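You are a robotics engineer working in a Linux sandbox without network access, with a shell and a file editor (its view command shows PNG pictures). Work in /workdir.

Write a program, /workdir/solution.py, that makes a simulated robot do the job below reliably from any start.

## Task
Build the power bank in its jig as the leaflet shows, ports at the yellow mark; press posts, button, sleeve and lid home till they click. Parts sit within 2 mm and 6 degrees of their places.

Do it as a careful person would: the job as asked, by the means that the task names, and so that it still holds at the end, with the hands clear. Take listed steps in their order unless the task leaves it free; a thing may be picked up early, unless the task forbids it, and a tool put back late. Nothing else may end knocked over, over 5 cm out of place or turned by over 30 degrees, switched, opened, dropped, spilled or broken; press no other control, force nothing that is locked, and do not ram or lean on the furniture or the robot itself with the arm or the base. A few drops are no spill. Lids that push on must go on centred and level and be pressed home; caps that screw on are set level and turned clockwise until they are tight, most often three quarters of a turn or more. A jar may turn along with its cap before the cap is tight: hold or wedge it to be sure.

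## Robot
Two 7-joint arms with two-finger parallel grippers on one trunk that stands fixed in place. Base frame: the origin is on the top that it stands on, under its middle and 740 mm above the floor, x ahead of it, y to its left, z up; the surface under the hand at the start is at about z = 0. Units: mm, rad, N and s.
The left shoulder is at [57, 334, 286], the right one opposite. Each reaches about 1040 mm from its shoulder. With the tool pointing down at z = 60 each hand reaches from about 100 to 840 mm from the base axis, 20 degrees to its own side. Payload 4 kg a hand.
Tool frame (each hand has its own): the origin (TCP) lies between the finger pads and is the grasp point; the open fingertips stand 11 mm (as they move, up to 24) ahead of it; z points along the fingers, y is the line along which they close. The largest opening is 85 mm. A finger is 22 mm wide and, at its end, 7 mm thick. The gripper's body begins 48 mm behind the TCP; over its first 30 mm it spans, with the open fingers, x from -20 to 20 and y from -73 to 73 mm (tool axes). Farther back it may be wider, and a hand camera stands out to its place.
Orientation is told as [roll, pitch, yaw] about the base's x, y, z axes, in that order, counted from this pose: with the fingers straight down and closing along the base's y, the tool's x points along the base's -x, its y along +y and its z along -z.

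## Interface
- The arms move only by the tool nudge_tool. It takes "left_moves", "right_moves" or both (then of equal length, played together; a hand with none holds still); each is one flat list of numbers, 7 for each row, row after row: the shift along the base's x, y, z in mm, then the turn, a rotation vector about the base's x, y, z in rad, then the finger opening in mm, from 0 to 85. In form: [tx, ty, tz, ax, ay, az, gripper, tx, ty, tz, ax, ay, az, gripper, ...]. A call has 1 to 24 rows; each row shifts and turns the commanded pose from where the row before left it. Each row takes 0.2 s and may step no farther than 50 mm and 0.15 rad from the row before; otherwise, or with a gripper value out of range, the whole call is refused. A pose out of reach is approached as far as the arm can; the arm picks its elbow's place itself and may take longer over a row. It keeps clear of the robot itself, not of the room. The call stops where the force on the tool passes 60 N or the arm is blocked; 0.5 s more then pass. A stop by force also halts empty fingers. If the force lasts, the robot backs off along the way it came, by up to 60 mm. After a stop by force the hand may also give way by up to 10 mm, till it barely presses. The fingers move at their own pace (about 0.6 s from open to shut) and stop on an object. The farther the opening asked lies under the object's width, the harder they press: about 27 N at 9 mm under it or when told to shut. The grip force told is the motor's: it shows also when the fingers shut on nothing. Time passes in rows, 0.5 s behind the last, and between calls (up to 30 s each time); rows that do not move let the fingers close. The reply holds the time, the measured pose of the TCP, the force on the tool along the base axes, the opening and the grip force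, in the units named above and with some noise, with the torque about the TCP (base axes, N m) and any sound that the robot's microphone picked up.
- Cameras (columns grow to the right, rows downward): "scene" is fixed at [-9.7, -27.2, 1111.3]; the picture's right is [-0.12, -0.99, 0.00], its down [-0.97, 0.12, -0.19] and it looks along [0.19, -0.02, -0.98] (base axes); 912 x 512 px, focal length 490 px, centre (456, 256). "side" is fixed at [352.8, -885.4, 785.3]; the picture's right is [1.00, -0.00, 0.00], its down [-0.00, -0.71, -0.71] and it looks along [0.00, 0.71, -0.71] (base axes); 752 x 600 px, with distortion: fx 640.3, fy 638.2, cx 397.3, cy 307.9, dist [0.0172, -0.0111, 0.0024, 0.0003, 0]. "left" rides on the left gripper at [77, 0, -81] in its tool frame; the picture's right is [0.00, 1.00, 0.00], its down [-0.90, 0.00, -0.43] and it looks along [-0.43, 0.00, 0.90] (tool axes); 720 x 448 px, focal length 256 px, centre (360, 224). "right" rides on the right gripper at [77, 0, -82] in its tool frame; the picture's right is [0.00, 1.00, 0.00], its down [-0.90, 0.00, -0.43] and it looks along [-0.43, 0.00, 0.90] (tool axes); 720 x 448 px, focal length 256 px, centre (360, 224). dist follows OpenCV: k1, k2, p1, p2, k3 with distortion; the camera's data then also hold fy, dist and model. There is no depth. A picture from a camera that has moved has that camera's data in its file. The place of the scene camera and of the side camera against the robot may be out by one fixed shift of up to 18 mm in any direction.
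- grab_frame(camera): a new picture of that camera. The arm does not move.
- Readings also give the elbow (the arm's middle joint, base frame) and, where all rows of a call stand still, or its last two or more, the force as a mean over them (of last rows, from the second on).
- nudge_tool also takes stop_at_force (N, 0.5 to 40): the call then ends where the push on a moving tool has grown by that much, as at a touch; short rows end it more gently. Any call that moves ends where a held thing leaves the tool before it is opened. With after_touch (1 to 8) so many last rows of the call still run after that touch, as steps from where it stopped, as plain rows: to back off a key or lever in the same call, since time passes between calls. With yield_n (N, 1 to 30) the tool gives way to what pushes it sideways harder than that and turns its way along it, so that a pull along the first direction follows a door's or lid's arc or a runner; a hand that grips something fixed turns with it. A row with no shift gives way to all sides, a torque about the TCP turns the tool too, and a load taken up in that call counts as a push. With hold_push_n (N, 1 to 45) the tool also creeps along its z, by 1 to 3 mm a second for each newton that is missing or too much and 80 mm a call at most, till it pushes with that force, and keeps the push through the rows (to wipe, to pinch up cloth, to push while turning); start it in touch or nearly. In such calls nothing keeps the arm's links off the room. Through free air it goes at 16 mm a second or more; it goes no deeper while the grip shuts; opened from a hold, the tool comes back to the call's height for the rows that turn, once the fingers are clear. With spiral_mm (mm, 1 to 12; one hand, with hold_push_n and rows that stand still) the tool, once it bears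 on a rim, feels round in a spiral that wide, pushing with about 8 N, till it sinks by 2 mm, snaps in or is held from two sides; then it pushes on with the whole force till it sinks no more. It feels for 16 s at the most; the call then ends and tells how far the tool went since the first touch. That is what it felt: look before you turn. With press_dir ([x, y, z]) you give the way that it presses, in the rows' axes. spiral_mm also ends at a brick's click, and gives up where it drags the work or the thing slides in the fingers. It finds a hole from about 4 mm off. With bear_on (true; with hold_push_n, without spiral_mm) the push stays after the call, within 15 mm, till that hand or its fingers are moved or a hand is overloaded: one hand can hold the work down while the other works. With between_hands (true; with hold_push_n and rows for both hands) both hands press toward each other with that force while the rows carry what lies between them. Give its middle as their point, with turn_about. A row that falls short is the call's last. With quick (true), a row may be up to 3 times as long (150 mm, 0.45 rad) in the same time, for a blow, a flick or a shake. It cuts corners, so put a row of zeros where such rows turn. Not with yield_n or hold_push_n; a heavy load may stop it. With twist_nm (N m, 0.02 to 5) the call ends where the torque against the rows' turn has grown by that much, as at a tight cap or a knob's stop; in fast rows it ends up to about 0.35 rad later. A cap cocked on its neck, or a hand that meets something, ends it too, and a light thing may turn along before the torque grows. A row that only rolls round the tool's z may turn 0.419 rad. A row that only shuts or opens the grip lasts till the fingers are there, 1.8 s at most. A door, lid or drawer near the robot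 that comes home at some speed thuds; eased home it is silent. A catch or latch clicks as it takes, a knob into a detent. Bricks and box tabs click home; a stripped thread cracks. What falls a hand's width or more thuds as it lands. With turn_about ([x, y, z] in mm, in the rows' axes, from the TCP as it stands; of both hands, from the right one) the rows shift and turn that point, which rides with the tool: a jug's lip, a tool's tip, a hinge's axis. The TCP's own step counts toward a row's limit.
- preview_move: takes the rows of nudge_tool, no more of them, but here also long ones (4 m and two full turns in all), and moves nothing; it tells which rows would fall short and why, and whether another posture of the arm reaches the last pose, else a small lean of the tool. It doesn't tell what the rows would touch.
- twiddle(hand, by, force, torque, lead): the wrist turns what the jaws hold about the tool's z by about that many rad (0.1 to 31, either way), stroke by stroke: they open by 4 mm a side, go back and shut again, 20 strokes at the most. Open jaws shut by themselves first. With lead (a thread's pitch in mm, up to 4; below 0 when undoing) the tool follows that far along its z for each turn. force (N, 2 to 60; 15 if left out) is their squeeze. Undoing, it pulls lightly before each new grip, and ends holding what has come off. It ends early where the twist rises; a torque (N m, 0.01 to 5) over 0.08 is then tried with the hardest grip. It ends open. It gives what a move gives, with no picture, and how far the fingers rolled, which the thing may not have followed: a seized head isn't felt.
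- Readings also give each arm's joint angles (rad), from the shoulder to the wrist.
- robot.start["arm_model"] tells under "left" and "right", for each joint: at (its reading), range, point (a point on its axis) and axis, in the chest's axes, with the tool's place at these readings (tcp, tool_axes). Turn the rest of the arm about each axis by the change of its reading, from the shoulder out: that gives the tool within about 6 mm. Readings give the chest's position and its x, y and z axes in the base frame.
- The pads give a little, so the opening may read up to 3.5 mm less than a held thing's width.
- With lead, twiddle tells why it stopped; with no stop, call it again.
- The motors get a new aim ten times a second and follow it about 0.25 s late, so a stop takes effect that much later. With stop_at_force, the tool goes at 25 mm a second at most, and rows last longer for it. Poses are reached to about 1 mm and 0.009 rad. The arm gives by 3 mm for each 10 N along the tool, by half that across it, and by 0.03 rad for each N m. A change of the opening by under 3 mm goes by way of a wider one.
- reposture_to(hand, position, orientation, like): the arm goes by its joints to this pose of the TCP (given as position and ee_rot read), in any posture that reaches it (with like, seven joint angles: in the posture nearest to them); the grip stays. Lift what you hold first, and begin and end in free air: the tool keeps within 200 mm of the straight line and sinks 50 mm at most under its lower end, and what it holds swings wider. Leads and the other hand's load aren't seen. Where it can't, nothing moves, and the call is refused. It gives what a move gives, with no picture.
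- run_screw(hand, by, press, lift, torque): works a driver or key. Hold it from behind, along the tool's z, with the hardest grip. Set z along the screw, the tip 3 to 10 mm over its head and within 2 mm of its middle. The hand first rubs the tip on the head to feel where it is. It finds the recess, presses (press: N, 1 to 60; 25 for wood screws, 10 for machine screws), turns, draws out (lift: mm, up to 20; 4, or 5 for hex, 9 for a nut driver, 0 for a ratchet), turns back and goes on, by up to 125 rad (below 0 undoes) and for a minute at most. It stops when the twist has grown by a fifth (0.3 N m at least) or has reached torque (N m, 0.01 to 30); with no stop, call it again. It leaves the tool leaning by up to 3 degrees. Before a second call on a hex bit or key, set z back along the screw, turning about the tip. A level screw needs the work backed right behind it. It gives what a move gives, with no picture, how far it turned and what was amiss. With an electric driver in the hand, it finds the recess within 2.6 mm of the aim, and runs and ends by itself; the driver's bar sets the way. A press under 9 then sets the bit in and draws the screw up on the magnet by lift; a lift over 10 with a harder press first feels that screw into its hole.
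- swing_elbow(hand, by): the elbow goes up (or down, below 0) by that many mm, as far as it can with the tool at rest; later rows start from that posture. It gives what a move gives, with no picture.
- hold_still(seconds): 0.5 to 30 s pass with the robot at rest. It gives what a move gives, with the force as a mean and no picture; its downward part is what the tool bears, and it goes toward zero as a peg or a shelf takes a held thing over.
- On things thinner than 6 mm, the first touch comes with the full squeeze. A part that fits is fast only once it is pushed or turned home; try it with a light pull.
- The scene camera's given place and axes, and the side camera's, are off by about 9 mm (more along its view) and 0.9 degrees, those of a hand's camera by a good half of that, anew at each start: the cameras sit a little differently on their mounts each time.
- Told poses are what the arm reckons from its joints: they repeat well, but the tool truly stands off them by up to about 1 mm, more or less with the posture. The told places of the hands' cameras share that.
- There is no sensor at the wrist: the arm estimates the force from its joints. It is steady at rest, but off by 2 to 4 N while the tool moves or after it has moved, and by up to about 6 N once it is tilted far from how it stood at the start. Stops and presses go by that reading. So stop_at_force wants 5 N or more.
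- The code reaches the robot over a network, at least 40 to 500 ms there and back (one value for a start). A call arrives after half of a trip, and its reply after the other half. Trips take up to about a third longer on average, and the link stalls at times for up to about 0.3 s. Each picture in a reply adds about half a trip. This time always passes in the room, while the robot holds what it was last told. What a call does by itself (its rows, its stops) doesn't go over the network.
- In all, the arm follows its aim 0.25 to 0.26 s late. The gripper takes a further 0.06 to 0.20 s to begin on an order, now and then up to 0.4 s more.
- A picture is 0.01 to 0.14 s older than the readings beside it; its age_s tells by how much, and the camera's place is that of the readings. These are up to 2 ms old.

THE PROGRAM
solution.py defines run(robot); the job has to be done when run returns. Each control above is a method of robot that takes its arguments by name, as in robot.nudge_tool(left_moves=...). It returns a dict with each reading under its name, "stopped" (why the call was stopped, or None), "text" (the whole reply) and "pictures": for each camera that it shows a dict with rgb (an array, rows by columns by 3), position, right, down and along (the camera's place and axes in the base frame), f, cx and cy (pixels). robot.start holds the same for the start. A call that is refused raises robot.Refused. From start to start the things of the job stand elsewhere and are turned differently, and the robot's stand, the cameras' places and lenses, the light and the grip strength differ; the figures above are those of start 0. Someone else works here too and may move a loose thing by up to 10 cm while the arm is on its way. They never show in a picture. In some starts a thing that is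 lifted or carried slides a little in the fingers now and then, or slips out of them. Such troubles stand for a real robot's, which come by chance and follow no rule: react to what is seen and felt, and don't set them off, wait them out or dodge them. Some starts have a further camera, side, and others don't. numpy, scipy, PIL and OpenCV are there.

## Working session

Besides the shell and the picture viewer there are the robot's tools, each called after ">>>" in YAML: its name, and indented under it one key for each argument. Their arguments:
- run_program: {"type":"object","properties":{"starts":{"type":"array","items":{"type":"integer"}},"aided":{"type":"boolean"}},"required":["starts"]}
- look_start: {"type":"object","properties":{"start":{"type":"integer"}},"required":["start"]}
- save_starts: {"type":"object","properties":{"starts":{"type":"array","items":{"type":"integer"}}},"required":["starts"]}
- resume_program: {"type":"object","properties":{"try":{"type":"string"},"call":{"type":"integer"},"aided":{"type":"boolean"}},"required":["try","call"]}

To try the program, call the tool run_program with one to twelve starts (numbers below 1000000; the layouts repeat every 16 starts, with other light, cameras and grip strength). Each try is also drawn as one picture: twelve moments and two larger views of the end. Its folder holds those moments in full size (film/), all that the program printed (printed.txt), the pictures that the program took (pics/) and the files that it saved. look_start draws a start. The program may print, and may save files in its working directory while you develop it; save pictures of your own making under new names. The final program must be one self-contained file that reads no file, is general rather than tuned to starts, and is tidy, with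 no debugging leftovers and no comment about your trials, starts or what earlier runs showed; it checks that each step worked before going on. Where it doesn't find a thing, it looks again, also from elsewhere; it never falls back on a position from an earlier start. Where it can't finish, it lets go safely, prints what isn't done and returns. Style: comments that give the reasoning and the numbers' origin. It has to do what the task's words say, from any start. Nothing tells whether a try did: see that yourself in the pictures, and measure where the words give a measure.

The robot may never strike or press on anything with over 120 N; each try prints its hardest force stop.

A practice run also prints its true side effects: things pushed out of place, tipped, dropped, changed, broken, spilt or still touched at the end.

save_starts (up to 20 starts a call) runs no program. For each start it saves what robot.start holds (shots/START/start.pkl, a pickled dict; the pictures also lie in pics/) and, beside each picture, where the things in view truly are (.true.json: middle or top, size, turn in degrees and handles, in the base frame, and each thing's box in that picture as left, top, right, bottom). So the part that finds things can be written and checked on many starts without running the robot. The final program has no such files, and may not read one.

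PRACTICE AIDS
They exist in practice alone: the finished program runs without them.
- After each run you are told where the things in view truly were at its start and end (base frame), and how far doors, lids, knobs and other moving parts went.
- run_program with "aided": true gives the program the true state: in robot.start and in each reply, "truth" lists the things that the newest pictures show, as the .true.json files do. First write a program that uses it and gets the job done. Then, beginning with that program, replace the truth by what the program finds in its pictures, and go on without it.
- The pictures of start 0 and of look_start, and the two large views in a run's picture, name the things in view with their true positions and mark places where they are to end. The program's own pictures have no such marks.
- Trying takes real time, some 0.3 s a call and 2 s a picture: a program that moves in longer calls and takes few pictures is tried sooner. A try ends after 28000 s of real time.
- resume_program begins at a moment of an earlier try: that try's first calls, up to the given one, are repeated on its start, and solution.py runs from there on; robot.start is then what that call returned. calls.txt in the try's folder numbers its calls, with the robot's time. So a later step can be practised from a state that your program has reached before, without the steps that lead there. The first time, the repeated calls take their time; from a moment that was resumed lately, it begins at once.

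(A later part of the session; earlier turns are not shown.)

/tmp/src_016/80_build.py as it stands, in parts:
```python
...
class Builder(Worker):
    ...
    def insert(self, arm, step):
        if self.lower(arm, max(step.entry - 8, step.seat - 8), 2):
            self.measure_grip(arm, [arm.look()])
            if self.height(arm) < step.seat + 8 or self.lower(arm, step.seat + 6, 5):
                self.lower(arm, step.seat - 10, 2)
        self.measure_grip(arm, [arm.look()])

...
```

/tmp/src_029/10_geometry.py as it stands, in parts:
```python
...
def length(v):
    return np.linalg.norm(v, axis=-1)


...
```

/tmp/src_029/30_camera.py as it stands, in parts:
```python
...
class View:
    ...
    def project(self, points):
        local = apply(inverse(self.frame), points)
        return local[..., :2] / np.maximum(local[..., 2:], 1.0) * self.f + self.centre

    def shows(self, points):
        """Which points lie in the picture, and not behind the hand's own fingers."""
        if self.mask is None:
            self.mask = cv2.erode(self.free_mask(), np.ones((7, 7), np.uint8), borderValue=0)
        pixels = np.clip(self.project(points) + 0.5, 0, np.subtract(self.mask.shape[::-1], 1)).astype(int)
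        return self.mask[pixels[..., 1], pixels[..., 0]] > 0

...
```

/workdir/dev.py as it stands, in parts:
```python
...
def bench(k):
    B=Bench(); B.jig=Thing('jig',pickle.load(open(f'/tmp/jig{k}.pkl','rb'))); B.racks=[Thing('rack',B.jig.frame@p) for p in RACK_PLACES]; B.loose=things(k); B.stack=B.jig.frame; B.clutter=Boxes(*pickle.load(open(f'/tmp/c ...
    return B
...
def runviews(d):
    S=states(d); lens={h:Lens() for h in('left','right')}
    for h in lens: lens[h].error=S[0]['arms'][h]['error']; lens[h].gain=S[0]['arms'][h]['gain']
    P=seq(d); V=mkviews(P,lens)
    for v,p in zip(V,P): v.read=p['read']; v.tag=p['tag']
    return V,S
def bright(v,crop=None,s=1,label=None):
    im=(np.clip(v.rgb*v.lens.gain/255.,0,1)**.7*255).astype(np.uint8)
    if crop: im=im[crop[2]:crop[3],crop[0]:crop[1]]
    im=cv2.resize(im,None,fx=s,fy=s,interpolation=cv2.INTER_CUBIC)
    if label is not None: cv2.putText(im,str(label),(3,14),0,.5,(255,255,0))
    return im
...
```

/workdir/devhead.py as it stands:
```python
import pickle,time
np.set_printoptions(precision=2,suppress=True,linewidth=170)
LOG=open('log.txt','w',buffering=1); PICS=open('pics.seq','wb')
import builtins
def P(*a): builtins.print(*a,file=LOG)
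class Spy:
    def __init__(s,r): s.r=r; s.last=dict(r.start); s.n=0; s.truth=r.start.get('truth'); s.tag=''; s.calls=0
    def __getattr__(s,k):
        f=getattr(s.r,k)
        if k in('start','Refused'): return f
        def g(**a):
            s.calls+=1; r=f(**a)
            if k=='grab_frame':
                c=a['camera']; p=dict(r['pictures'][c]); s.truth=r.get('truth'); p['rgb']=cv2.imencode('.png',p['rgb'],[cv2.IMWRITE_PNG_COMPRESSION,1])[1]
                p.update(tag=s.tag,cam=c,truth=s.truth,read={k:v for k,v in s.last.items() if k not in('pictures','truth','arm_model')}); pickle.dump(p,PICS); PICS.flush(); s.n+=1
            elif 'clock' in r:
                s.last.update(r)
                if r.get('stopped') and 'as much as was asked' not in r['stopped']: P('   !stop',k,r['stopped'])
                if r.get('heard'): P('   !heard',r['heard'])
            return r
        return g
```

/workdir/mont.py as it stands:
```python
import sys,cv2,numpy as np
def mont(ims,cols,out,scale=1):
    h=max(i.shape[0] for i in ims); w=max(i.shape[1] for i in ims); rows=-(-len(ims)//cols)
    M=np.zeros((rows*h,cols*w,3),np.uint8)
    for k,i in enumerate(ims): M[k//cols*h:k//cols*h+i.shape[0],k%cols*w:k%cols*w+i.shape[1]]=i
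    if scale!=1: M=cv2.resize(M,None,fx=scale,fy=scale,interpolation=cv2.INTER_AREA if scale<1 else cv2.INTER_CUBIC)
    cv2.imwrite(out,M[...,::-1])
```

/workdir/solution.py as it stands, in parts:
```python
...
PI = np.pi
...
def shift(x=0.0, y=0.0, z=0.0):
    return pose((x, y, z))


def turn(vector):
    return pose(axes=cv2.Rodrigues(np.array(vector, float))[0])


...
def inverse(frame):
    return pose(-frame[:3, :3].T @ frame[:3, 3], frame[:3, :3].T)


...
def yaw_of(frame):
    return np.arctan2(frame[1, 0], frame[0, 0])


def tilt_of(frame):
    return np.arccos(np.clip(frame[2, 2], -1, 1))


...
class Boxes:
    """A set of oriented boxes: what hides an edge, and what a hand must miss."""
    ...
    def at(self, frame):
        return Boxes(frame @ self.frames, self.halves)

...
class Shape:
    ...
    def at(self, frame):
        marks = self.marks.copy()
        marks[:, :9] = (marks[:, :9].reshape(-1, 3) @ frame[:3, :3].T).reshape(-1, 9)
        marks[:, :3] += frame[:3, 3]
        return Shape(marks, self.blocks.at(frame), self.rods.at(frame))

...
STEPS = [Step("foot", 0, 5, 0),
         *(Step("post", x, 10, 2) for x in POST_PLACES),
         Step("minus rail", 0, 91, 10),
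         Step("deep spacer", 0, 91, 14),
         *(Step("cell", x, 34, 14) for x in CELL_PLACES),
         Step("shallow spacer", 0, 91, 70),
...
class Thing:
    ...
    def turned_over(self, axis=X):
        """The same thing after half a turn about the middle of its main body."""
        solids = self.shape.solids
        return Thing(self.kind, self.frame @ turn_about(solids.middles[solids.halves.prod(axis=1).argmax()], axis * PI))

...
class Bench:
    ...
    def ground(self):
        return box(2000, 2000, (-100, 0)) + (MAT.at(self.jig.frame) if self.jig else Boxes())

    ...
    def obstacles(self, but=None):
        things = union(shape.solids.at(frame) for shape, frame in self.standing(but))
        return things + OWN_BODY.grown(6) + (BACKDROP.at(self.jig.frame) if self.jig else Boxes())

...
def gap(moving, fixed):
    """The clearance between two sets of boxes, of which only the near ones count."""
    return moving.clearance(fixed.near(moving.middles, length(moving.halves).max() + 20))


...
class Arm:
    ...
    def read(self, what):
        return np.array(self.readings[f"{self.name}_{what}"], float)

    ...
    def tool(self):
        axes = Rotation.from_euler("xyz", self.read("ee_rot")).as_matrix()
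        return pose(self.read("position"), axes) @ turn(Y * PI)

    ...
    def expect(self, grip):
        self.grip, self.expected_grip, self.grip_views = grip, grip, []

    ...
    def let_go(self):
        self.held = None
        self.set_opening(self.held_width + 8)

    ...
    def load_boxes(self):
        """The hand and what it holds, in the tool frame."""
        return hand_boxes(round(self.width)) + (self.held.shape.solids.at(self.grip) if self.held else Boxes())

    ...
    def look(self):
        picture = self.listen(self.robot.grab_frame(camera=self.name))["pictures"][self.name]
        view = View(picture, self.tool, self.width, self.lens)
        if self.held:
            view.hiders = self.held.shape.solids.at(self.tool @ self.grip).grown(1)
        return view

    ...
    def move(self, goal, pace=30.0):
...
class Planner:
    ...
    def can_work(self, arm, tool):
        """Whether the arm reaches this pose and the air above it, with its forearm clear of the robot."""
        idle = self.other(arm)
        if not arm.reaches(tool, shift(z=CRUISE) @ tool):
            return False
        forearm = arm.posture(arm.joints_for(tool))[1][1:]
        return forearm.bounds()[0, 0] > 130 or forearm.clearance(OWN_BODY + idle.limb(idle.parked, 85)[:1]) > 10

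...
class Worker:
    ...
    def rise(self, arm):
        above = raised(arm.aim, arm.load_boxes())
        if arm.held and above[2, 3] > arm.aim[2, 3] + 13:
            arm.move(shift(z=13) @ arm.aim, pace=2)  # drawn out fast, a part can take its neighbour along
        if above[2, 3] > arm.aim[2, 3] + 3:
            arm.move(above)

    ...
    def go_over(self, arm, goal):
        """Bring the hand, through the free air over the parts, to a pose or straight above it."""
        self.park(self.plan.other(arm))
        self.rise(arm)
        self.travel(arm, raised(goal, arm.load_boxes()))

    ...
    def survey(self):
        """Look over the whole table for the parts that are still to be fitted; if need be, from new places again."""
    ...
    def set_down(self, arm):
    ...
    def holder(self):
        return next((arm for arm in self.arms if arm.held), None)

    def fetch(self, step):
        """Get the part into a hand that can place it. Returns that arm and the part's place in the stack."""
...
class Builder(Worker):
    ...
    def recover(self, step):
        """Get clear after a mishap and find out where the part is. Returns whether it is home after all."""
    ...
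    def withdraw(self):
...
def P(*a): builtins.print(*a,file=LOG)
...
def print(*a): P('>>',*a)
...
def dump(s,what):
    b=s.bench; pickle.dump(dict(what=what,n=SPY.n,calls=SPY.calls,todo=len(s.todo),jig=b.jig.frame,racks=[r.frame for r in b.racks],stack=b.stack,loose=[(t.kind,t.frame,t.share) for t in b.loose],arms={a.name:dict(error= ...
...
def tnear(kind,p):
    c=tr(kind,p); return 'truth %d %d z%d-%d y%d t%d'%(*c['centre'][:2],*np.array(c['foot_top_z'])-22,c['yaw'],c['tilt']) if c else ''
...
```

```bash
cd /workdir && cat x1.py mk.sh lg.sh; cat > x3.py <<'E'
MAXREC=60
def get(B,st,lost=None):
    SPY.tag=st.kind; P('== %s %d  t=%d call=%d pic=%d'%(st.kind,st.x,B.readings['clock'],SPY.calls,SPY.n)); B.todo.remove(st); B.todo.insert(0,st); dump(B,'step')
    B.readings['snaps'],B.last_seen,B.surveys_left,B.bench.kept_free=0,lost,1,Boxes(); B.nsv=0
    for attempt in range(6):
        try:
            if attempt or lost is not None: B.recover(st)
            a=B.fetch(st)[0]; a.look(); P('>> GOT',st.kind,tnear(st.kind,a.held.middle),'belief t%d y%d'%(np.degrees(tilt_of(a.held.frame)),np.degrees(yaw_of(a.held.frame)))); return a
        except Mishap as m: print(m)
    P('>> FAILED',st.kind)
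    if B.holder(): B.set_down(B.holder())
def toss(B,a,goals):
    for g in goals:
        if B.plan.can_work(a,g) and gap(a.load_boxes().at(g),B.bench.obstacles()+B.bench.ground())>4:
            try: B.go_over(a,g); a.move(g); break
            except Mishap: pass
    P('  DROP',a.tool[:3,3].astype(int),'call',SPY.calls); a.let_go(); B.rise(a); return a.tool[:3,3]
def main(B):
    r=np.random.default_rng(int(abs(sum(SPY.r.start['left_position'])*1000+SPY.r.start['pictures']['left']['f']*977))); S={s.kind:s for s in STEPS}
    views=B.survey(); B.bench.first_places=[(t.kind,t.middle) for t in B.bench.loose]; B.bench.first_views=views; J=B.bench.jig.frame
    if a:=get(B,S['post']):
        x=r.uniform(-110,110)
        p=toss(B,a,[J@shift(x,160,z)@turn(Y*s*t)@shift(z=-44)@turn(Z*y)@inverse(a.grip) for t in (1.2,1,.8) for z in (25,40,60) for s in (1,-1) for y in np.arange(12)*PI/6])
        if a:=get(B,S['post'],p): B.set_down(a)
    if a:=get(B,S['board']):
        p=toss(B,a,[shift(x,150*a.side,z)@turn(Z*y)@turn(X*s*t)@inverse(a.grip) for t in (1.7,1.5,1.3) for z in (90,130) for x in (200,300,420) for s in (1,-1) for y in np.arange(8)*PI/4])
        if a:=get(B,S['board'],p): B.set_down(a)
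    if a:=get(B,S['button']):
        a.expect(Thing('button',a.grip).turned_over().frame); a.held.top_seen=True
        if a:=get(B,S['button']):
            B.set_down(a); t=B.bench.loose.pop(); B.rise(a)
            if a:=get(B,S['button'],t.middle): B.set_down(a)
    B.withdraw()
E
sh mk.sh x3.py; python -c "import ast;ast.parse(open('solution.py').read())"
```

```text
def main(B):
    B.survey(); c=max([t for t in B.bench.loose if t.kind=='cell'],key=lambda t:t.middle[1]); SPY.tag='cell'; dump(B,'step')
    _p=Planner.pick; Planner.pick=lambda s,st,th:_p(s,st,[t for t in th if t is c] or th)
    try: B.fetch(STEPS[10])
    except Mishap as m: P(m)
    B.withdraw()
cd /workdir; cat src/*.py devhead.py devtail.py $1 > solution.py; python -m py_compile solution.py
# brief log: only steps with something unusual
for d in /workdir/runs/$1_start${2:-*}; do echo "#### $(basename $d)"; awk '/^==/{h=$0;p="";next} /^ pick/{p=$0;next} /aim #|slipped out|heard thud|recover call|on stack None|missing {}|  grip #|  stack|touch at|heard snap|  side/ && !/TURNED/{next} {if(h){print h;h=""} if(p){print p;p=""} print}' $d/log.txt | cut -c1-210; done
```

>>> run_program:
  starts: [104,106,108,110]
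  aided: true

```text
start 104: the program ran to its end; ended at 1749 s after 761 calls; force stops 0; side effects: none; picture: runs/030_start104/film.png
truly, at the start (base frame, mm): case foot middle [208.0, 236.0, 10.0], turned 0.0 degrees; minus rail middle [357.0, 222.0, 17.0], turned -90.0 degrees; deep cell spacer middle [243.0, 8.0, 14.0], turned -90.0 degrees; shallow cell spacer middle [588.0, 324.0, 6.0], turned -102.0 degrees; plus rail middle [291.0, -222.0, 17.0], turned -90.0 degrees; charging board middle [315.0, -61.0, 14.0], turned -91.0 degrees; round cell middle [471.0, 259.0, 42.0], turned 118.0 degrees; round cell middle [299.0, 188.0, 42.0], turned 30.0 degrees; round cell middle [461.0, 63.0, 42.0], turned 51.0 degrees; round cell middle [424.0, -154.0, 42.0], turned -69.0 degrees; round cell middle [401.0, -232.0, 42.0], turned -103.0 degrees; round cell middle [138.0, -250.0, 34.0], turned -153.0 degrees; brass post middle [465.0, 352.0, 53.0], turned -90.0 degrees; brass post middle [465.0, -352.0, 53.0], turned -90.0 degrees; push button middle [568.0, -244.0, 5.0], turned -53.0 degrees; case sleeve middle [489.0, -222.0, 52.0], turned -90.0 degrees
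truly, at the end (base frame, mm): case foot middle [208.0, 236.0, 10.0], turned 0.0 degrees; minus rail middle [357.0, 222.0, 17.0], turned -90.0 degrees; deep cell spacer middle [243.0, 8.0, 14.0], turned -90.0 degrees; shallow cell spacer middle [588.0, 324.0, 6.0], turned -102.0 degrees; plus rail middle [291.0, -222.0, 17.0], turned -90.0 degrees; charging board middle [170.0, 61.0, 6.0], turned -90.0 degrees; round cell middle [471.0, 259.0, 42.0], turned 118.0 degrees; round cell middle [299.0, 188.0, 42.0], turned 30.0 degrees; round cell middle [461.0, 63.0, 42.0], turned 51.0 degrees; round cell middle [424.0, -154.0, 42.0], turned -69.0 degrees; round cell middle [401.0, -232.0, 42.0], turned -103.0 degrees; round cell middle [138.0, -250.0, 34.0], turned -153.0 degrees; brass post middle [415.0, 180.0, 53.0], turned -135.0 degrees; brass post middle [530.0, 12.0, 4.0], turned 179.0 degrees; push button middle [495.0, 207.0, 13.0], turned -132.0 degrees; case sleeve middle [489.0, -222.0, 52.0], turned -90.0 degrees

start 106: the program ran to its end; ended at 427 s after 214 calls; force stops 0; side effects: bank key is still touched; picture: runs/030_start106/film.png
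truly, at the start (base frame, mm): case foot middle [141.0, 60.0, 5.0], turned 85.0 degrees; minus rail middle [307.0, 122.0, 17.0], turned -90.0 degrees; deep cell spacer middle [373.0, 122.0, 18.0], turned -90.0 degrees; shallow cell spacer middle [520.0, 170.0, 11.0], turned -8.0 degrees; plus rail middle [241.0, -322.0, 17.0], turned -90.0 degrees; charging board middle [392.0, -503.0, 6.0], turned 177.0 degrees; round cell middle [155.0, 209.0, 34.0], turned -104.0 degrees; round cell middle [461.0, 330.0, 34.0], turned -87.0 degrees; round cell middle [583.0, 233.0, 34.0], turned 30.0 degrees; round cell middle [118.0, -176.0, 34.0], turned -121.0 degrees; round cell middle [391.0, -198.0, 42.0], turned -176.0 degrees; round cell middle [321.0, -232.0, 42.0], turned 99.0 degrees; brass post middle [415.0, 252.0, 53.0], turned -90.0 degrees; brass post middle [415.0, -452.0, 53.0], turned -90.0 degrees; push button middle [267.0, -55.0, 13.0], turned 81.0 degrees; case sleeve middle [439.0, -322.0, 52.0], turned -90.0 degrees
truly, at the end (base frame, mm): case foot middle [141.0, 60.0, 5.0], turned 85.0 degrees; minus rail middle [307.0, 122.0, 17.0], turned -90.0 degrees; deep cell spacer middle [373.0, 122.0, 18.0], turned -90.0 degrees; shallow cell spacer middle [520.0, 170.0, 11.0], turned -8.0 degrees; plus rail middle [241.0, -322.0, 17.0], turned -90.0 degrees; charging board middle [415.0, -59.0, 14.0], turned -90.0 degrees; round cell middle [155.0, 209.0, 34.0], turned -104.0 degrees; round cell middle [461.0, 330.0, 34.0], turned -87.0 degrees; round cell middle [583.0, 233.0, 34.0], turned 30.0 degrees; round cell middle [118.0, -176.0, 34.0], turned -121.0 degrees; round cell middle [391.0, -198.0, 42.0], turned -176.0 degrees; round cell middle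 [321.0, -232.0, 42.0], turned 99.0 degrees; brass post middle [417.0, 139.0, 53.0], turned -90.0 degrees; brass post middle [445.0, -168.0, 12.0], turned 140.0 degrees; push button middle [241.0, -19.0, 141.0], turned 133.0 degrees; case sleeve middle [439.0, -322.0, 52.0], turned -90.0 degrees

start 108: the program ran to its end; ended at 668 s after 323 calls; force stops 0; side effects: none; picture: runs/030_start108/film.png
truly, at the start (base frame, mm): case foot middle [213.0, 288.0, 13.0], turned 47.0 degrees; minus rail middle [307.0, 272.0, 17.0], turned -90.0 degrees; deep cell spacer middle [202.0, 49.0, 18.0], turned -31.0 degrees; shallow cell spacer middle [578.0, 358.0, 6.0], turned -136.0 degrees; plus rail middle [241.0, -172.0, 17.0], turned -90.0 degrees; charging board middle [161.0, -138.0, 11.0], turned -52.0 degrees; round cell middle [171.0, 166.0, 34.0], turned -31.0 degrees; round cell middle [240.0, 133.0, 42.0], turned 77.0 degrees; round cell middle [396.0, 297.0, 42.0], turned -13.0 degrees; round cell middle [244.0, -367.0, 34.0], turned 103.0 degrees; round cell middle [291.0, -103.0, 42.0], turned 11.0 degrees; round cell middle [410.0, -27.0, 42.0], turned 16.0 degrees; brass post middle [415.0, 402.0, 53.0], turned -90.0 degrees; brass post middle [415.0, -302.0, 53.0], turned -90.0 degrees; push button middle [454.0, -124.0, 13.0], turned 147.0 degrees; case sleeve middle [550.0, -307.0, 44.0], turned 79.0 degrees
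truly, at the end (base frame, mm): case foot middle [213.0, 288.0, 13.0], turned 47.0 degrees; minus rail middle [307.0, 272.0, 17.0], turned -90.0 degrees; deep cell spacer middle [202.0, 49.0, 18.0], turned -31.0 degrees; shallow cell spacer middle [578.0, 358.0, 6.0], turned -136.0 degrees; plus rail middle [241.0, -172.0, 17.0], turned -90.0 degrees; charging board middle [170.0, -101.0, 6.0], turned -90.0 degrees; round cell middle [171.0, 166.0, 34.0], turned -31.0 degrees; round cell middle [259.0, 96.0, 17.0], turned 26.0 degrees; round cell middle [396.0, 297.0, 42.0], turned -13.0 degrees; round cell middle [244.0, -367.0, 34.0], turned 103.0 degrees; round cell middle [291.0, -103.0, 42.0], turned 11.0 degrees; round cell middle [410.0, -27.0, 42.0], turned 16.0 degrees; brass post middle [414.0, 181.0, 53.0], turned -135.0 degrees; brass post middle [488.0, -45.0, 4.0], turned 1.0 degrees; push button middle [449.0, -181.0, 13.0], turned 152.0 degrees; case sleeve middle [550.0, -307.0, 44.0], turned 79.0 degrees

start 110: the program ran to its end; ended at 1136 s after 454 calls; force stops 0; side effects: none; picture: runs/030_start110/film.png
truly, at the start (base frame, mm): case foot middle [179.0, 249.0, 10.0], turned -117.0 degrees; minus rail middle [307.0, 272.0, 17.0], turned -90.0 degrees; deep cell spacer middle [373.0, 272.0, 18.0], turned -90.0 degrees; shallow cell spacer middle [439.0, 272.0, 14.0], turned -90.0 degrees; plus rail middle [241.0, -172.0, 17.0], turned -90.0 degrees; charging board middle [449.0, 38.0, 14.0], turned 92.0 degrees; round cell middle [584.0, 351.0, 34.0], turned 132.0 degrees; round cell middle [187.0, 396.0, 34.0], turned 66.0 degrees; round cell middle [241.0, 101.0, 42.0], turned 57.0 degrees; round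 cell middle [360.0, -254.0, 42.0], turned -150.0 degrees; round cell middle [467.0, -293.0, 42.0], turned 161.0 degrees; round cell middle [231.0, -365.0, 34.0], turned -100.0 degrees; brass post middle [415.0, 402.0, 53.0], turned -90.0 degrees; brass post middle [415.0, -302.0, 53.0], turned -90.0 degrees; push button middle [468.0, -27.0, 13.0], turned -82.0 degrees; case sleeve middle [532.0, -232.0, 49.0], turned 174.0 degrees
truly, at the end (base frame, mm): case foot middle [178.0, 249.0, 10.0], turned -117.0 degrees; minus rail middle [307.0, 272.0, 17.0], turned -90.0 degrees; deep cell spacer middle [373.0, 272.0, 18.0], turned -90.0 degrees; shallow cell spacer middle [439.0, 272.0, 14.0], turned -90.0 degrees; plus rail middle [241.0, -172.0, 17.0], turned -90.0 degrees; charging board middle [380.0, -139.0, 14.0], turned 45.0 degrees; round cell middle [584.0, 351.0, 34.0], turned 132.0 degrees; round cell middle [187.0, 396.0, 34.0], turned 66.0 degrees; round cell middle [241.0, 101.0, 42.0], turned 57.0 degrees; round cell middle [360.0, -254.0, 42.0], turned -150.0 degrees; round cell middle [467.0, -293.0, 42.0], turned 161.0 degrees; round cell middle [231.0, -365.0, 34.0], turned -100.0 degrees; brass post middle [415.0, 140.0, 53.0], turned -135.0 degrees; brass post middle [489.0, -5.0, 4.0], turned -180.0 degrees; push button middle [416.0, -180.0, 13.0], turned -44.0 degrees; case sleeve middle [532.0, -232.0, 49.0], turned 174.0 degrees
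```

```bash
cd /workdir; sh lg.sh 030 | cut -c1-170
```

```text
#### 030_start104
  RECONSIDERED button [-0.0 -0.0 0.0|0 0 0] 0.58>0.84
survey 17 of 17 [381.08   0.47  22.  ] pics 26 []
== post 73  t=134 call=56 pic=26
 pick right [ 465 -351   53] c2.0 g0.0 o14 q0.68
>> GOT post truth 465 -351 z112-201 y-90 t0 belief t0 y0
  sweep right [540  33 171]
  DROP [540  33  97] call 86
== post 73  t=209 call=88 pic=30
  found post [530  11   1] [0.   1.   0.01] q0.63 truth 530 12 z-23--13 y179 t90
 pick left [465 352  53] c2.1 g0.0 o14 q0.60
>> GOT post truth 465 353 z113-202 y-90 t0 belief t0 y0
 SET DOWN call 116
== board 0  t=280 call=121 pic=39
 pick right [315 -60  14] c2.6 g0.0 o9 q0.51
>> GOT board truth 315 -61 z113-125 y-91 t0 belief t0 y-91
  sweep right [ 199 -188  228]
  DROP [ 199 -189  125] call 148
== board 0  t=330 call=150 pic=43
  found board [ 157 -178    6] [0. 0. 1.] q0.53 truth 157 -178 z-22--9 y39 t0
 pick left [ 157 -178    6] c4.3 g1.0 o14 q0.53
>> GOT board truth 157 -178 z114-126 y40 t0 belief t0 y39
 SET DOWN call 180
== button 48  t=441 call=186 pic=52
 pick right [ 569 -243    5] c4.3 g2.0 o14 q0.84
>> GOT button truth 568 -244 z113-124 y-53 t0 belief t0 y0
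== button 48  t=474 call=204 pic=56
 SET DOWN call 204
 pick right [ 205 -180    4] c5.0 g3.1 o14 q0.68
  RECONSIDERED button [-0.2 0.0 -9.2|1201 2900 0] 0.61>0.67
 pick left [ 205 -180    4] c3.1 g0.0 o14 q0.67
>> GOT button truth 205 -181 z113-124 y81 t0 belief t0 y0
 SET DOWN call 236
   !stop nudge_tool stopped in row 1 (left hand): the held thing left the tool; the commanded pose is now the measured one
== button 48  t=582 call=245 pic=62
  RECONSIDERED button [-0.0 -0.0 9.1|3139 0 3] 0.74>0.84
  found button [495 206  14] [0. 0. 1.] q0.84 truth 495 207 z-14--3 y-132 t180
 pick left [495 206  14] c2.2 g0.0 o14 q0.84
  RECONSIDERED button [-0.1 -0.0 9.0|3140 0 -4] 0.58>0.70
 pick left [495 206  14] c5.2 g3.1 o14 q0.70
  side button [34 17] up 1.0 TURNED
 pick left [495 207  13] c2.2 g0.0 o14 q0.72
  RECONSIDERED button [-0.0 -0.1 9.0|3134 0 -5] 0.58>0.70
 pick left [495 206  13] c5.2 g3.1 o14 q0.70
  side button [31 16] up 1.0 TURNED
 pick left [495 207  13] c2.2 g0.0 o14 q0.73
  RECONSIDERED button [-0.2 -0.0 8.8|3134 0 -4] 0.57>0.68
 pick left [495 206  13] c5.3 g3.1 o14 q0.68
  side button [32 13] up 1.0 TURNED
 pick left [495 206  13] c2.2 g0.0 o14 q0.72
  RECONSIDERED button [-0.1 -0.1 8.9|3134 0 -5] 0.59>0.71
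 pick left [495 206  13] c5.3 g3.1 o14 q0.71
  side button [32 15] up 1.0 TURNED
 pick left [495 207  13] c2.2 g0.0 o14 q0.71
  RECONSIDERED button [-0.0 -0.0 9.1|3134 0 -5] 0.59>0.70
 pick left [495 206  13] c5.2 g3.1 o14 q0.70
  side button [32 14] up 1.0 TURNED
 pick left [495 206  13] c2.2 g0.0 o14 q0.73
  RECONSIDERED button [-0.1 -0.1 8.9|3134 0 -5] 0.58>0.69
 pick left [495 207  13] c5.3 g3.1 o14 q0.69
  side button [30 15] up 1.0 TURNED
>> found no grip to place the button with
 pick left [495 207  13] c2.2 g0.0 o14 q0.71
  RECONSIDERED button [-0.0 -0.1 9.1|3134 0 -4] 0.57>0.69
 pick left [495 206  13] c5.2 g3.1 o14 q0.69
  side button [31 17] up 1.0 TURNED
 pick left [495 207  13] c2.2 g0.0 o14 q0.71
  RECONSIDERED button [-0.1 -0.0 9.0|3134 0 -4] 0.58>0.69
 pick left [495 206  13] c5.2 g3.1 o14 q0.69
  side button [33 16] up 1.0 TURNED
 pick left [495 207  13] c2.2 g0.0 o14 q0.73
  RECONSIDERED button [-0.0 -0.1 9.1|3134 0 -5] 0.60>0.72
 pick left [495 206  13] c5.2 g3.1 o14 q0.72
  side button [31 15] up 1.0 TURNED
 pick left [495 206  13] c2.2 g0.0 o14 q0.73
  RECONSIDERED button [-0.2 0.1 8.7|3134 0 -4] 0.58>0.69
 pick left [495 206  13] c5.3 g3.1 o14 q0.69
  side button [33 14] up 1.0 TURNED
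 pick left [495 206  13] c2.2 g0.0 o14 q0.72
  RECONSIDERED button [0.0 -0.1 9.1|3134 0 -5] 0.58>0.71
 pick left [495 206  14] c5.2 g3.1 o14 q0.71
  side button [31 13] up 1.0 TURNED
 pick left [495 206  13] c2.2 g0.0 o14 q0.72
  RECONSIDERED button [0.0 -0.1 9.2|3134 0 -5] 0.60>0.70
 pick left [495 206  14] c5.2 g3.1 o14 q0.70
  side button [29 16] up 1.0 TURNED
>> found no grip to place the button with
 pick left [495 207  13] c2.2 g0.0 o14 q0.72
  RECONSIDERED button [0.0 -0.1 9.2|3134 0 -5] 0.59>0.72
 pick left [495 206  14] c5.2 g3.1 o14 q0.72
  side button [31 16] up 1.0 TURNED
 pick left [495 207  13] c2.2 g0.0 o14 q0.72
  RECONSIDERED button [-0.1 0.0 9.0|3134 0 -4] 0.59>0.70
 pick left [495 206  13] c5.3 g3.1 o14 q0.70
  side button [32 14] up 1.0 TURNED
 pick left [495 206  13] c2.2 g0.0 o14 q0.73
  RECONSIDERED button [-0.2 0.0 8.8|3133 0 -4] 0.60>0.71
 pick left [495 206  13] c5.3 g3.1 o14 q0.71
  side button [30 17] up 1.0 TURNED
 pick left [495 207  12] c2.2 g0.0 o14 q0.72
  RECONSIDERED button [-0.1 -0.0 9.1|3134 0 -4] 0.57>0.68
 pick left [495 206  13] c5.2 g3.1 o14 q0.68
  side button [32 17] up 1.0 TURNED
 pick left [495 207  13] c2.2 g0.0 o14 q0.72
  RECONSIDERED button [-0.1 -0.0 9.0|3134 0 -4] 0.58>0.69
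 pick left [495 206  13] c5.3 g3.1 o14 q0.69
  side button [32 17] up 1.0 TURNED
 pick left [495 207  13] c2.2 g0.0 o14 q0.71
  RECONSIDERED button [-0.0 -0.0 9.1|3134 0 -5] 0.59>0.69
 pick left [495 206  13] c5.3 g3.1 o14 q0.69
  side button [31 14] up 1.0 TURNED
>> found no grip to place the button with
 pick left [495 206  13] c2.2 g0.0 o14 q0.73
  RECONSIDERED button [-0.1 -0.0 9.0|3134 0 -3] 0.58>0.69
 pick left [495 206  13] c5.3 g3.1 o14 q0.69
  side button [33 17] up 1.0 TURNED
 pick left [495 206  13] c2.2 g0.0 o14 q0.73
  RECONSIDERED button [-0.1 -0.0 8.9|3134 0 -5] 0.59>0.70
 pick left [495 206  13] c5.3 g3.1 o14 q0.70
  side button [32 16] up 1.0 TURNED
 pick left [495 207  13] c2.2 g0.0 o14 q0.72
  RECONSIDERED button [-0.0 -0.0 9.0|3134 0 -5] 0.59>0.70
 pick left [495 206  13] c5.3 g3.1 o14 q0.70
  side button [32 16] up 1.0 TURNED
 pick left [495 206  13] c2.2 g0.0 o14 q0.73
  RECONSIDERED button [-0.1 -0.1 9.0|3134 0 -4] 0.59>0.71
 pick left [495 206  13] c5.2 g3.1 o14 q0.71
  side button [33 16] up 1.0 TURNED
 pick left [495 207  13] c2.2 g0.0 o14 q0.72
  RECONSIDERED button [0.1 -0.1 9.3|3134 0 -5] 0.59>0.70
 pick left [495 206  14] c5.2 g3.1 o14 q0.70
  side button [29 16] up 1.0 TURNED
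 pick left [495 206  13] c2.2 g0.0 o14 q0.72
  RECONSIDERED button [-0.0 -0.0 9.0|3133 0 -6] 0.57>0.68
 pick left [495 206  13] c5.2 g3.1 o14 q0.68
  side button [31 17] up 1.0 TURNED
>> found no grip to place the button with
 pick left [495 207  13] c2.2 g0.0 o14 q0.72
  RECONSIDERED button [0.1 -0.1 9.2|3134 0 -5] 0.58>0.68
 pick left [495 206  13] c5.3 g3.1 o14 q0.68
  side button [29 11] up 1.0 TURNED
 pick left [495 206  13] c2.2 g0.0 o14 q0.71
  RECONSIDERED button [-0.1 0.0 8.8|3134 0 -5] 0.60>0.70
 pick left [495 206  13] c5.3 g3.1 o14 q0.70
  side button [32 15] up 1.0 TURNED
 pick left [495 206  13] c2.2 g0.0 o14 q0.73
  RECONSIDERED button [-0.1 0.0 8.9|3134 0 -5] 0.59>0.69
 pick left [495 206  13] c5.2 g3.1 o14 q0.69
  side button [33 15] up 1.0 TURNED
 pick left [495 206  13] c2.2 g0.0 o14 q0.73
  RECONSIDERED button [-0.1 -0.0 9.1|3134 0 -5] 0.57>0.69
 pick left [495 206  14] c5.3 g3.1 o14 q0.69
  side button [33 15] up 1.0 TURNED
 pick left [495 207  13] c2.2 g0.0 o14 q0.72
  RECONSIDERED button [-0.0 -0.1 9.1|3134 0 -4] 0.58>0.69
 pick left [495 206  14] c5.2 g3.1 o14 q0.69
  side button [33 14] up 1.0 TURNED
 pick left [495 206  13] c2.2 g0.0 o14 q0.73
  RECONSIDERED button [-0.0 -0.1 9.1|3134 0 -4] 0.59>0.71
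 pick left [495 206  13] c5.2 g3.1 o14 q0.71
  side button [34 16] up 1.0 TURNED
>> found no grip to place the button with
 pick left [495 207  13] c2.2 g0.0 o14 q0.73
  RECONSIDERED button [0.0 -0.1 9.1|3134 0 -5] 0.60>0.72
 pick left [495 206  14] c5.2 g3.1 o14 q0.72
  side button [31 15] up 1.0 TURNED
 pick left [495 207  13] c2.2 g0.0 o14 q0.71
  RECONSIDERED button [-0.1 0.0 8.9|3133 0 -5] 0.59>0.69
 pick left [495 206  13] c5.3 g3.1 o14 q0.69
  side button [33 15] up 1.0 TURNED
 pick left [495 207  13] c2.2 g0.0 o14 q0.72
  RECONSIDERED button [-0.0 -0.0 9.0|3134 0 -5] 0.59>0.71
 pick left [495 206  13] c5.2 g3.1 o14 q0.71
  side button [32 17] up 1.0 TURNED
 pick left [495 207  13] c2.2 g0.0 o14 q0.72
  RECONSIDERED button [-0.1 -0.0 9.0|3134 0 -5] 0.60>0.71
 pick left [495 206  13] c5.2 g3.1 o14 q0.71
  side button [33 14] up 1.0 TURNED
 pick left [495 206  13] c2.2 g0.0 o14 q0.73
  RECONSIDERED button [-0.1 -0.0 9.0|3134 0 -5] 0.59>0.71
 pick left [495 206  14] c5.2 g3.1 o14 q0.71
  side button [32 16] up 1.0 TURNED
 pick left [495 207  13] c2.2 g0.0 o14 q0.72
  RECONSIDERED button [0.0 -0.1 9.2|3134 0 -5] 0.58>0.70
 pick left [495 206  14] c5.2 g3.1 o14 q0.70
  side button [32 15] up 1.0 TURNED
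>> found no grip to place the button with
>> FAILED button
end t=1749 real=1569 cpu=477
#### 030_start106
survey 17 of 17 [329.79 -99.92  22.01] pics 26 []
== post 73  t=115 call=56 pic=26
 pick right [ 414 -451   52] c2.0 g0.0 o14 q0.70
>> GOT post truth 415 -451 z113-202 y-89 t0 belief t0 y0
  DROP [ 490 -165  103] call 75
== post 73  t=177 call=77 pic=30
  found post [ 445 -167   12] [-0.   -1.    0.01] q0.69 truth 446 -168 z-16--4 y140 t90
 pick left [413 251  52] c2.1 g0.0 o14 q0.78
>> GOT post truth 415 252 z113-202 y-89 t0 belief t0 y0
 SET DOWN call 106
== board 0  t=239 call=111 pic=39
 pick right [ 391 -503    6] c2.1 g0.0 o14 q0.70
>> GOT board truth 392 -502 z113-126 y177 t0 belief t0 y176
  sweep right [ 421 -110  224]
  DROP [ 421 -110  126] call 139
== board 0  t=282 call=141 pic=43
  found board [ 417 -150   25] [ 0.08 -0.08  0.99] q0.57 truth 418 -151 z-10-16 y-179 t6
 pick right [ 417 -150   25] c4.3 g0.0 o14 q0.57
>> GOT board truth 419 -153 z115-141 y-180 t6 belief t6 y-179
 SET DOWN call 169
== button 48  t=352 call=174 pic=52
 pick right [267 -55  13] c2.2 g0.0 o14 q0.79
>> GOT button truth 267 -54 z114-125 y85 t2 belief t0 y0
== button 48  t=376 call=191 pic=56
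 SET DOWN call 191
 pick right [240 -20  12] c5.1 g3.1 o14 q0.62
 SET DOWN call 212
>> no free way for the right hand
 SET DOWN call 213
>> no free way for the right hand
 SET DOWN call 214
>> no free way for the right hand
 SET DOWN call 214
>> no free way for the right hand
 SET DOWN call 214
>> no free way for the right hand
 SET DOWN call 214
>> no free way for the right hand
>> FAILED button
 SET DOWN call 214
Traceback (most recent call last):
  File "solution.py", line 2213, in run
    try: main(Builder(SPY))
         ~~~~^^^^^^^^^^^^^^
  File "solution.py", line 2249, in main
    if a:=get(B,S['button']):
          ~~~^^^^^^^^^^^^^^^
  File "solution.py", line 2230, in get
    if B.holder(): B.set_down(B.holder())
                   ~~~~~~~~~~^^^^^^^^^^^^
  File "solution.py", line 2157, in g
    c=before(s,*a,**k) if before else None; r=f(s,*a,**k)
                                              ~^^^^^^^^^^
  File "solution.py", line 1891, in set_down
    self.go_over(arm, goal)
    ~~~~~~~~~~~~^^^^^^^^^^^
  File "solution.py", line 1679, in go_over
    self.travel(arm, raised(goal, arm.load_boxes()))
    ~~~~~~~~~~~^^^^^^^^^^^^^^^^^^^^^^^^^^^^^^^^^^^^^
  File "solution.py", line 1667, in travel
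    for stop in self.plan.route(arm, goal):
                ~~~~~~~~~~~~~~~^^^^^^^^^^^
  File "solution.py", line 1424, in route
    raise Mishap(f"no free way for the {arm.name} hand")
<run_path>.Mishap: no free way for the right hand

end t=421 real=442 cpu=79
#### 030_start108
survey 17 of 17 [330.31  50.53  22.  ] pics 26 []
== post 73  t=126 call=56 pic=26
 pick right [ 415 -301   52] c2.0 g0.0 o14 q0.70
>> GOT post truth 415 -302 z111-200 y-90 t0 belief t0 y0
  sweep right [490 -37 170]
  DROP [489 -38  96] call 85
== post 73  t=198 call=87 pic=30
  found post [488 -44   5] [-0.    1.    0.01] q0.75 truth 488 -45 z-23--13 y1 t90
 pick left [416 402  52] c2.0 g0.0 o14 q0.65
>> GOT post truth 415 402 z111-200 y-91 t0 belief t0 y0
 SET DOWN call 117
== board 0  t=263 call=122 pic=39
 pick left [ 161 -138   11] c2.8 g0.0 o14 q0.57
>> GOT board truth 159 -139 z113-134 y-52 t4 belief t4 y-52
  sweep left [328 177 226]
  DROP [328 177 126] call 147
== board 0  t=303 call=149 pic=43
  side board [-153 -143   63 -143 -153   63  -53   63] up -0.6 TURNED
  found board [308 168  14] [-0.   -0.78 -0.63] q0.58 truth 307 169 z-21-6 y-169 t130
 pick left [308 168  14] c5.4 g3.2 o14 q0.58
 handover [ 215 -125  254] [-0.35 -0.71 -0.61] call 176
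>> GOT board truth 251 -142 z161-239 y-169 t50 belief t48 y-168
 SET DOWN call 193
== button 48  t=433 call=200 pic=56
 pick right [ 454 -123   13] c2.1 g0.0 o14 q0.87
>> GOT button truth 454 -124 z113-124 y147 t0 belief t0 y0
== button 48  t=456 call=217 pic=60
 SET DOWN call 217
 pick right [ 450 -180   12] c5.1 g3.1 o14 q0.61
   !stop nudge_tool stopped in row 7 (right hand): the held thing left the tool; the commanded pose is now the measured one
>> the right hand did not get there (stopped in row 7 (right hand): the held thing left the tool; the commanded pose is now the measured one)
  found button [ 450 -179   13] [ 0. -0.  1.] q0.86 truth 450 -180 z-14--3 y157 t0
 pick right [ 450 -179   13] c2.1 g0.0 o14 q0.86
>> the button is not where it was seen
  found button [ 421 -103   13] [ 0. -0.  1.] q0.83 truth 421 -104 z-14--3 y152 t0
 pick right [ 421 -103   13] c2.3 g0.0 o14 q0.83
>> GOT button truth 422 -104 z113-124 y152 t2 belief t0 y0
 SET DOWN call 283
== button 48  t=603 call=289 pic=78
  found button [ 450 -179   13] [ 0. -0.  1.] q0.86 truth 450 -180 z-14--3 y107 t0
 pick right [ 450 -179   13] c2.1 g0.0 o14 q0.86
>> GOT button truth 450 -180 z113-124 y107 t0 belief t0 y0
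 SET DOWN call 316
end t=668 real=593 cpu=87
#### 030_start110
survey 17 of 17 [330.74  49.7   22.  ] pics 26 []
== post 73  t=118 call=56 pic=26
 pick right [ 415 -302   52] c2.0 g0.0 o14 q0.73
>> GOT post truth 415 -302 z112-201 y-90 t0 belief t0 y0
  sweep right [490   6 170]
  DROP [490   5  96] call 85
== post 73  t=186 call=87 pic=30
  found post [489  -5   5] [-0.  1.  0.] q0.67 truth 489 -5 z-23--13 y-180 t90
 pick left [415 401  52] c2.0 g0.0 o14 q0.58
>> GOT post truth 415 402 z112-201 y-90 t0 belief t0 y0
 SET DOWN call 115
== board 0  t=251 call=120 pic=39
 pick left [448  38  14] c2.3 g0.0 o14 q0.55
>> GOT board truth 447 39 z114-126 y90 t0 belief t0 y90
  sweep left [239 149 224]
  DROP [238 149 126] call 143
== board 0  t=286 call=145 pic=43
  search 26s, effort 1, missing {'board': 1}
  RECONSIDERED button [3.2 -3.5 5.9|-1096 -1204 -348] 0.60>0.78
  search 51s, effort 0, missing {'board': 1}
  RECONSIDERED button [3.0 -3.4 5.3|-1084 -1178 -350] 0.60>0.85
  search 155s, effort 1, missing {'board': 1}
  RECONSIDERED button [3.0 -3.6 3.8|-1083 -1159 -358] 0.55>0.83
  found board [193  91  12] [ 0.05 -0.16  0.99] q0.44 truth 193 92 z-22-3 y73 t10
survey 17 of 17 [330.74  49.7   22.  ] pics 126 [('board', [193, 91, 12], 0.44)]
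 pick right [193  91  12] c2.9 g0.0 o14 q0.44
>> GOT board truth 190 92 z113-138 y73 t10 belief t9 y72
 SET DOWN call 339
== button 48  t=800 call=344 pic=130
 pick right [422 -31  14] c5.5 g3.1 o14 q0.83
>> the button is not where it was seen
  RECONSIDERED button [-2.5 4.0 6.0|1320 836 64] 0.69>0.85
  found button [422 -31  13] [-0.5   0.87  0.01] q0.85 truth 422 -31 z-15--3 y34 t90
 pick right [422 -31  13] c11.1 g3.1 o14 q0.85
>> the button is not where it was seen
  RECONSIDERED button [-2.5 4.2 6.0|1505 439 439] 0.68>0.83
  found button [422 -31  12] [-0.01  1.    0.02] q0.83 truth 422 -31 z-15--3 y34 t90
 pick right [422 -31  12] c16.8 g3.1 o14 q0.83
>> the button is not where it was seen
  RECONSIDERED button [-2.6 4.0 6.1|1325 847 71] 0.65>0.83
  found button [422 -31  13] [-0.5  -0.87  0.03] q0.83 truth 422 -31 z-15--3 y34 t90
 pick right [422 -31  13] c14.8 g3.1 o14 q0.83
>> the button is not where it was seen
  RECONSIDERED button [2.5 -3.7 6.0|-1484 -423 424] 0.68>0.82
  found button [422 -31  12] [ 0.01 -1.    0.04] q0.82 truth 422 -31 z-15--3 y34 t90
 pick right [422 -31  12] c5.7 g3.0 o14 q0.82
 SET DOWN call 416
 pick right [ 415 -180   13] c4.5 g2.0 o9 q0.76
  RECONSIDERED button [6.7 6.7 0.2|-1905 1905 -1581] 0.71>0.83
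 pick left [ 416 -179   13] c5.2 g2.0 o14 q0.83
>> the button is not where it was seen
  RECONSIDERED button [-3.2 -3.4 6.0|-1273 953 -189] 0.66>0.76
  found button [ 416 -180   13] [-0.5   0.87  0.01] q0.76 truth 416 -180 z-15--3 y-44 t90
 pick left [ 416 -180   13] c11.0 g2.0 o14 q0.76
>> the button is not where it was seen
>> FAILED button
end t=1136 real=1329 cpu=546
```

```bash
cd /workdir && sed -n '/== button/,$p' runs/030_start110/log.txt | grep -vE "found|RECONS|search|on stack" | cut -c1-150; cat > t33.py <<'E'
from dev import *
V,S=runviews('030_start110'); ims=[]
for n in (130,136,142,148,154,155,156,157,158):
    v=V[n]; im=bright(v,crop=(160,560,100,448),label=n); t=[t for t in v.truth if t['name']=='push button']
    if t: c=v.project(np.array(t[0]['centre'],float)); cv2.circle(im,(int(c[0]-160),int(c[1]-100)),20,(255,0,255),1); print(n,v.tool[:3,3],v.tool[:3,2],t[0]['centre'],t[0]['tilt'],t[0]['yaw'],length(v.eye-t[0]['centre']),v.shows(np.array([t[0]['centre']],float)))
    ims.append(im)
mont(ims,3,'/tmp/a.png')
E
python t33.py
```

```text
== button 48  t=800 call=344 pic=130
 pick right [422 -31  14] c5.5 g3.1 o14 q0.83
>> the button is not where it was seen
  recover call 348 pic 131 []
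  side button [0 0] up 0.0 
 pick right [422 -31  13] c11.1 g3.1 o14 q0.85
>> the button is not where it was seen
  recover call 362 pic 137 []
  side button [0 0] up 0.0 
 pick right [422 -31  12] c16.8 g3.1 o14 q0.83
>> the button is not where it was seen
  recover call 376 pic 143 []
  side button [0 0] up 0.0 
 pick right [422 -31  13] c14.8 g3.1 o14 q0.83
>> the button is not where it was seen
  recover call 390 pic 149 []
  side button [0 0] up 0.0 
 pick right [422 -31  12] c5.7 g3.0 o14 q0.82
  aim #154 [-0.4 0.2 -0.1|105 64 -20] q0.90 truth 422 -31 z-15--3 y34 t90
  aim #155 [0.1 0.1 0.5|-89 -61 53] q0.82 truth 422 -31 z-15--3 y34 t90
  side button [0 0] up 0.1 
  grip #156 [0.1 0.4 0.6|0 0 0] q0.76 w10.7  [-0.6  1.2  0.3]
 SET DOWN call 416
 pick right [ 415 -180   13] c4.5 g2.0 o9 q0.76
  aim #157 [1.2 0.0 -0.0|4 -4 -9] q0.74 truth 416 -180 z-15--3 y-44 t90
  aim #158 [0.3 -0.0 0.3|-2 2 13] q0.71 truth 416 -180 z-15--3 y-44 t90
  side button [-5 19] up -0.0 
 pick left [ 416 -179   13] c5.2 g2.0 o14 q0.83
>> the button is not where it was seen
  recover call 434 pic 160 []
  side button [0 0] up 0.0 
 pick left [ 416 -180   13] c11.0 g2.0 o14 q0.76
>> the button is not where it was seen
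>> FAILED button
end t=1136 real=1329 cpu=546
130 [464.6 -13.6 159.6] [-0.4   0.58 -0.71] [422.0, -31.0, 13.0] 90 34.0 252.94913093493346 [False]
136 [464.4 -13.2 159.7] [-0.4   0.58 -0.71] [422.0, -31.0, 13.0] 90 34.0 252.95452131649606 [False]
142 [464.8 -14.6 160.1] [-0.37  0.59 -0.72] [422.0, -31.0, 13.0] 90 34.0 253.0511794932069 [False]
148 [381.  -51.7 159.7] [ 0.4  -0.56 -0.73] [422.0, -31.0, 13.0] 90 34.0 252.662859055848 [False]
154 [446.6 -71.5 159.4] [-0.02  0.04 -1.  ] [422.0, -31.0, 13.0] 90 34.0 235.24959378157288 [ True]
155 [426.  -37.1  56.1] [-0.08  0.14 -0.99] [422.0, -31.0, 13.0] 90 34.0 136.6955006993452 [ True]
156 [422.7 -34.  162.7] [-0.03  0.05 -1.  ] [422.0, -32.0, 141.0] 94 55.0 118.2778156113417 [ True]
157 [ 450.8 -207.4  162. ] [-0.34 -0.34 -0.88] [416.0, -180.0, 13.0] 90 -44.0 209.6001169471696 [ True]
158 [ 420.2 -175.8   58.4] [-0.34 -0.33 -0.88] [416.0, -180.0, 13.0] 90 -44.0 127.62380020460952 [ True]
```

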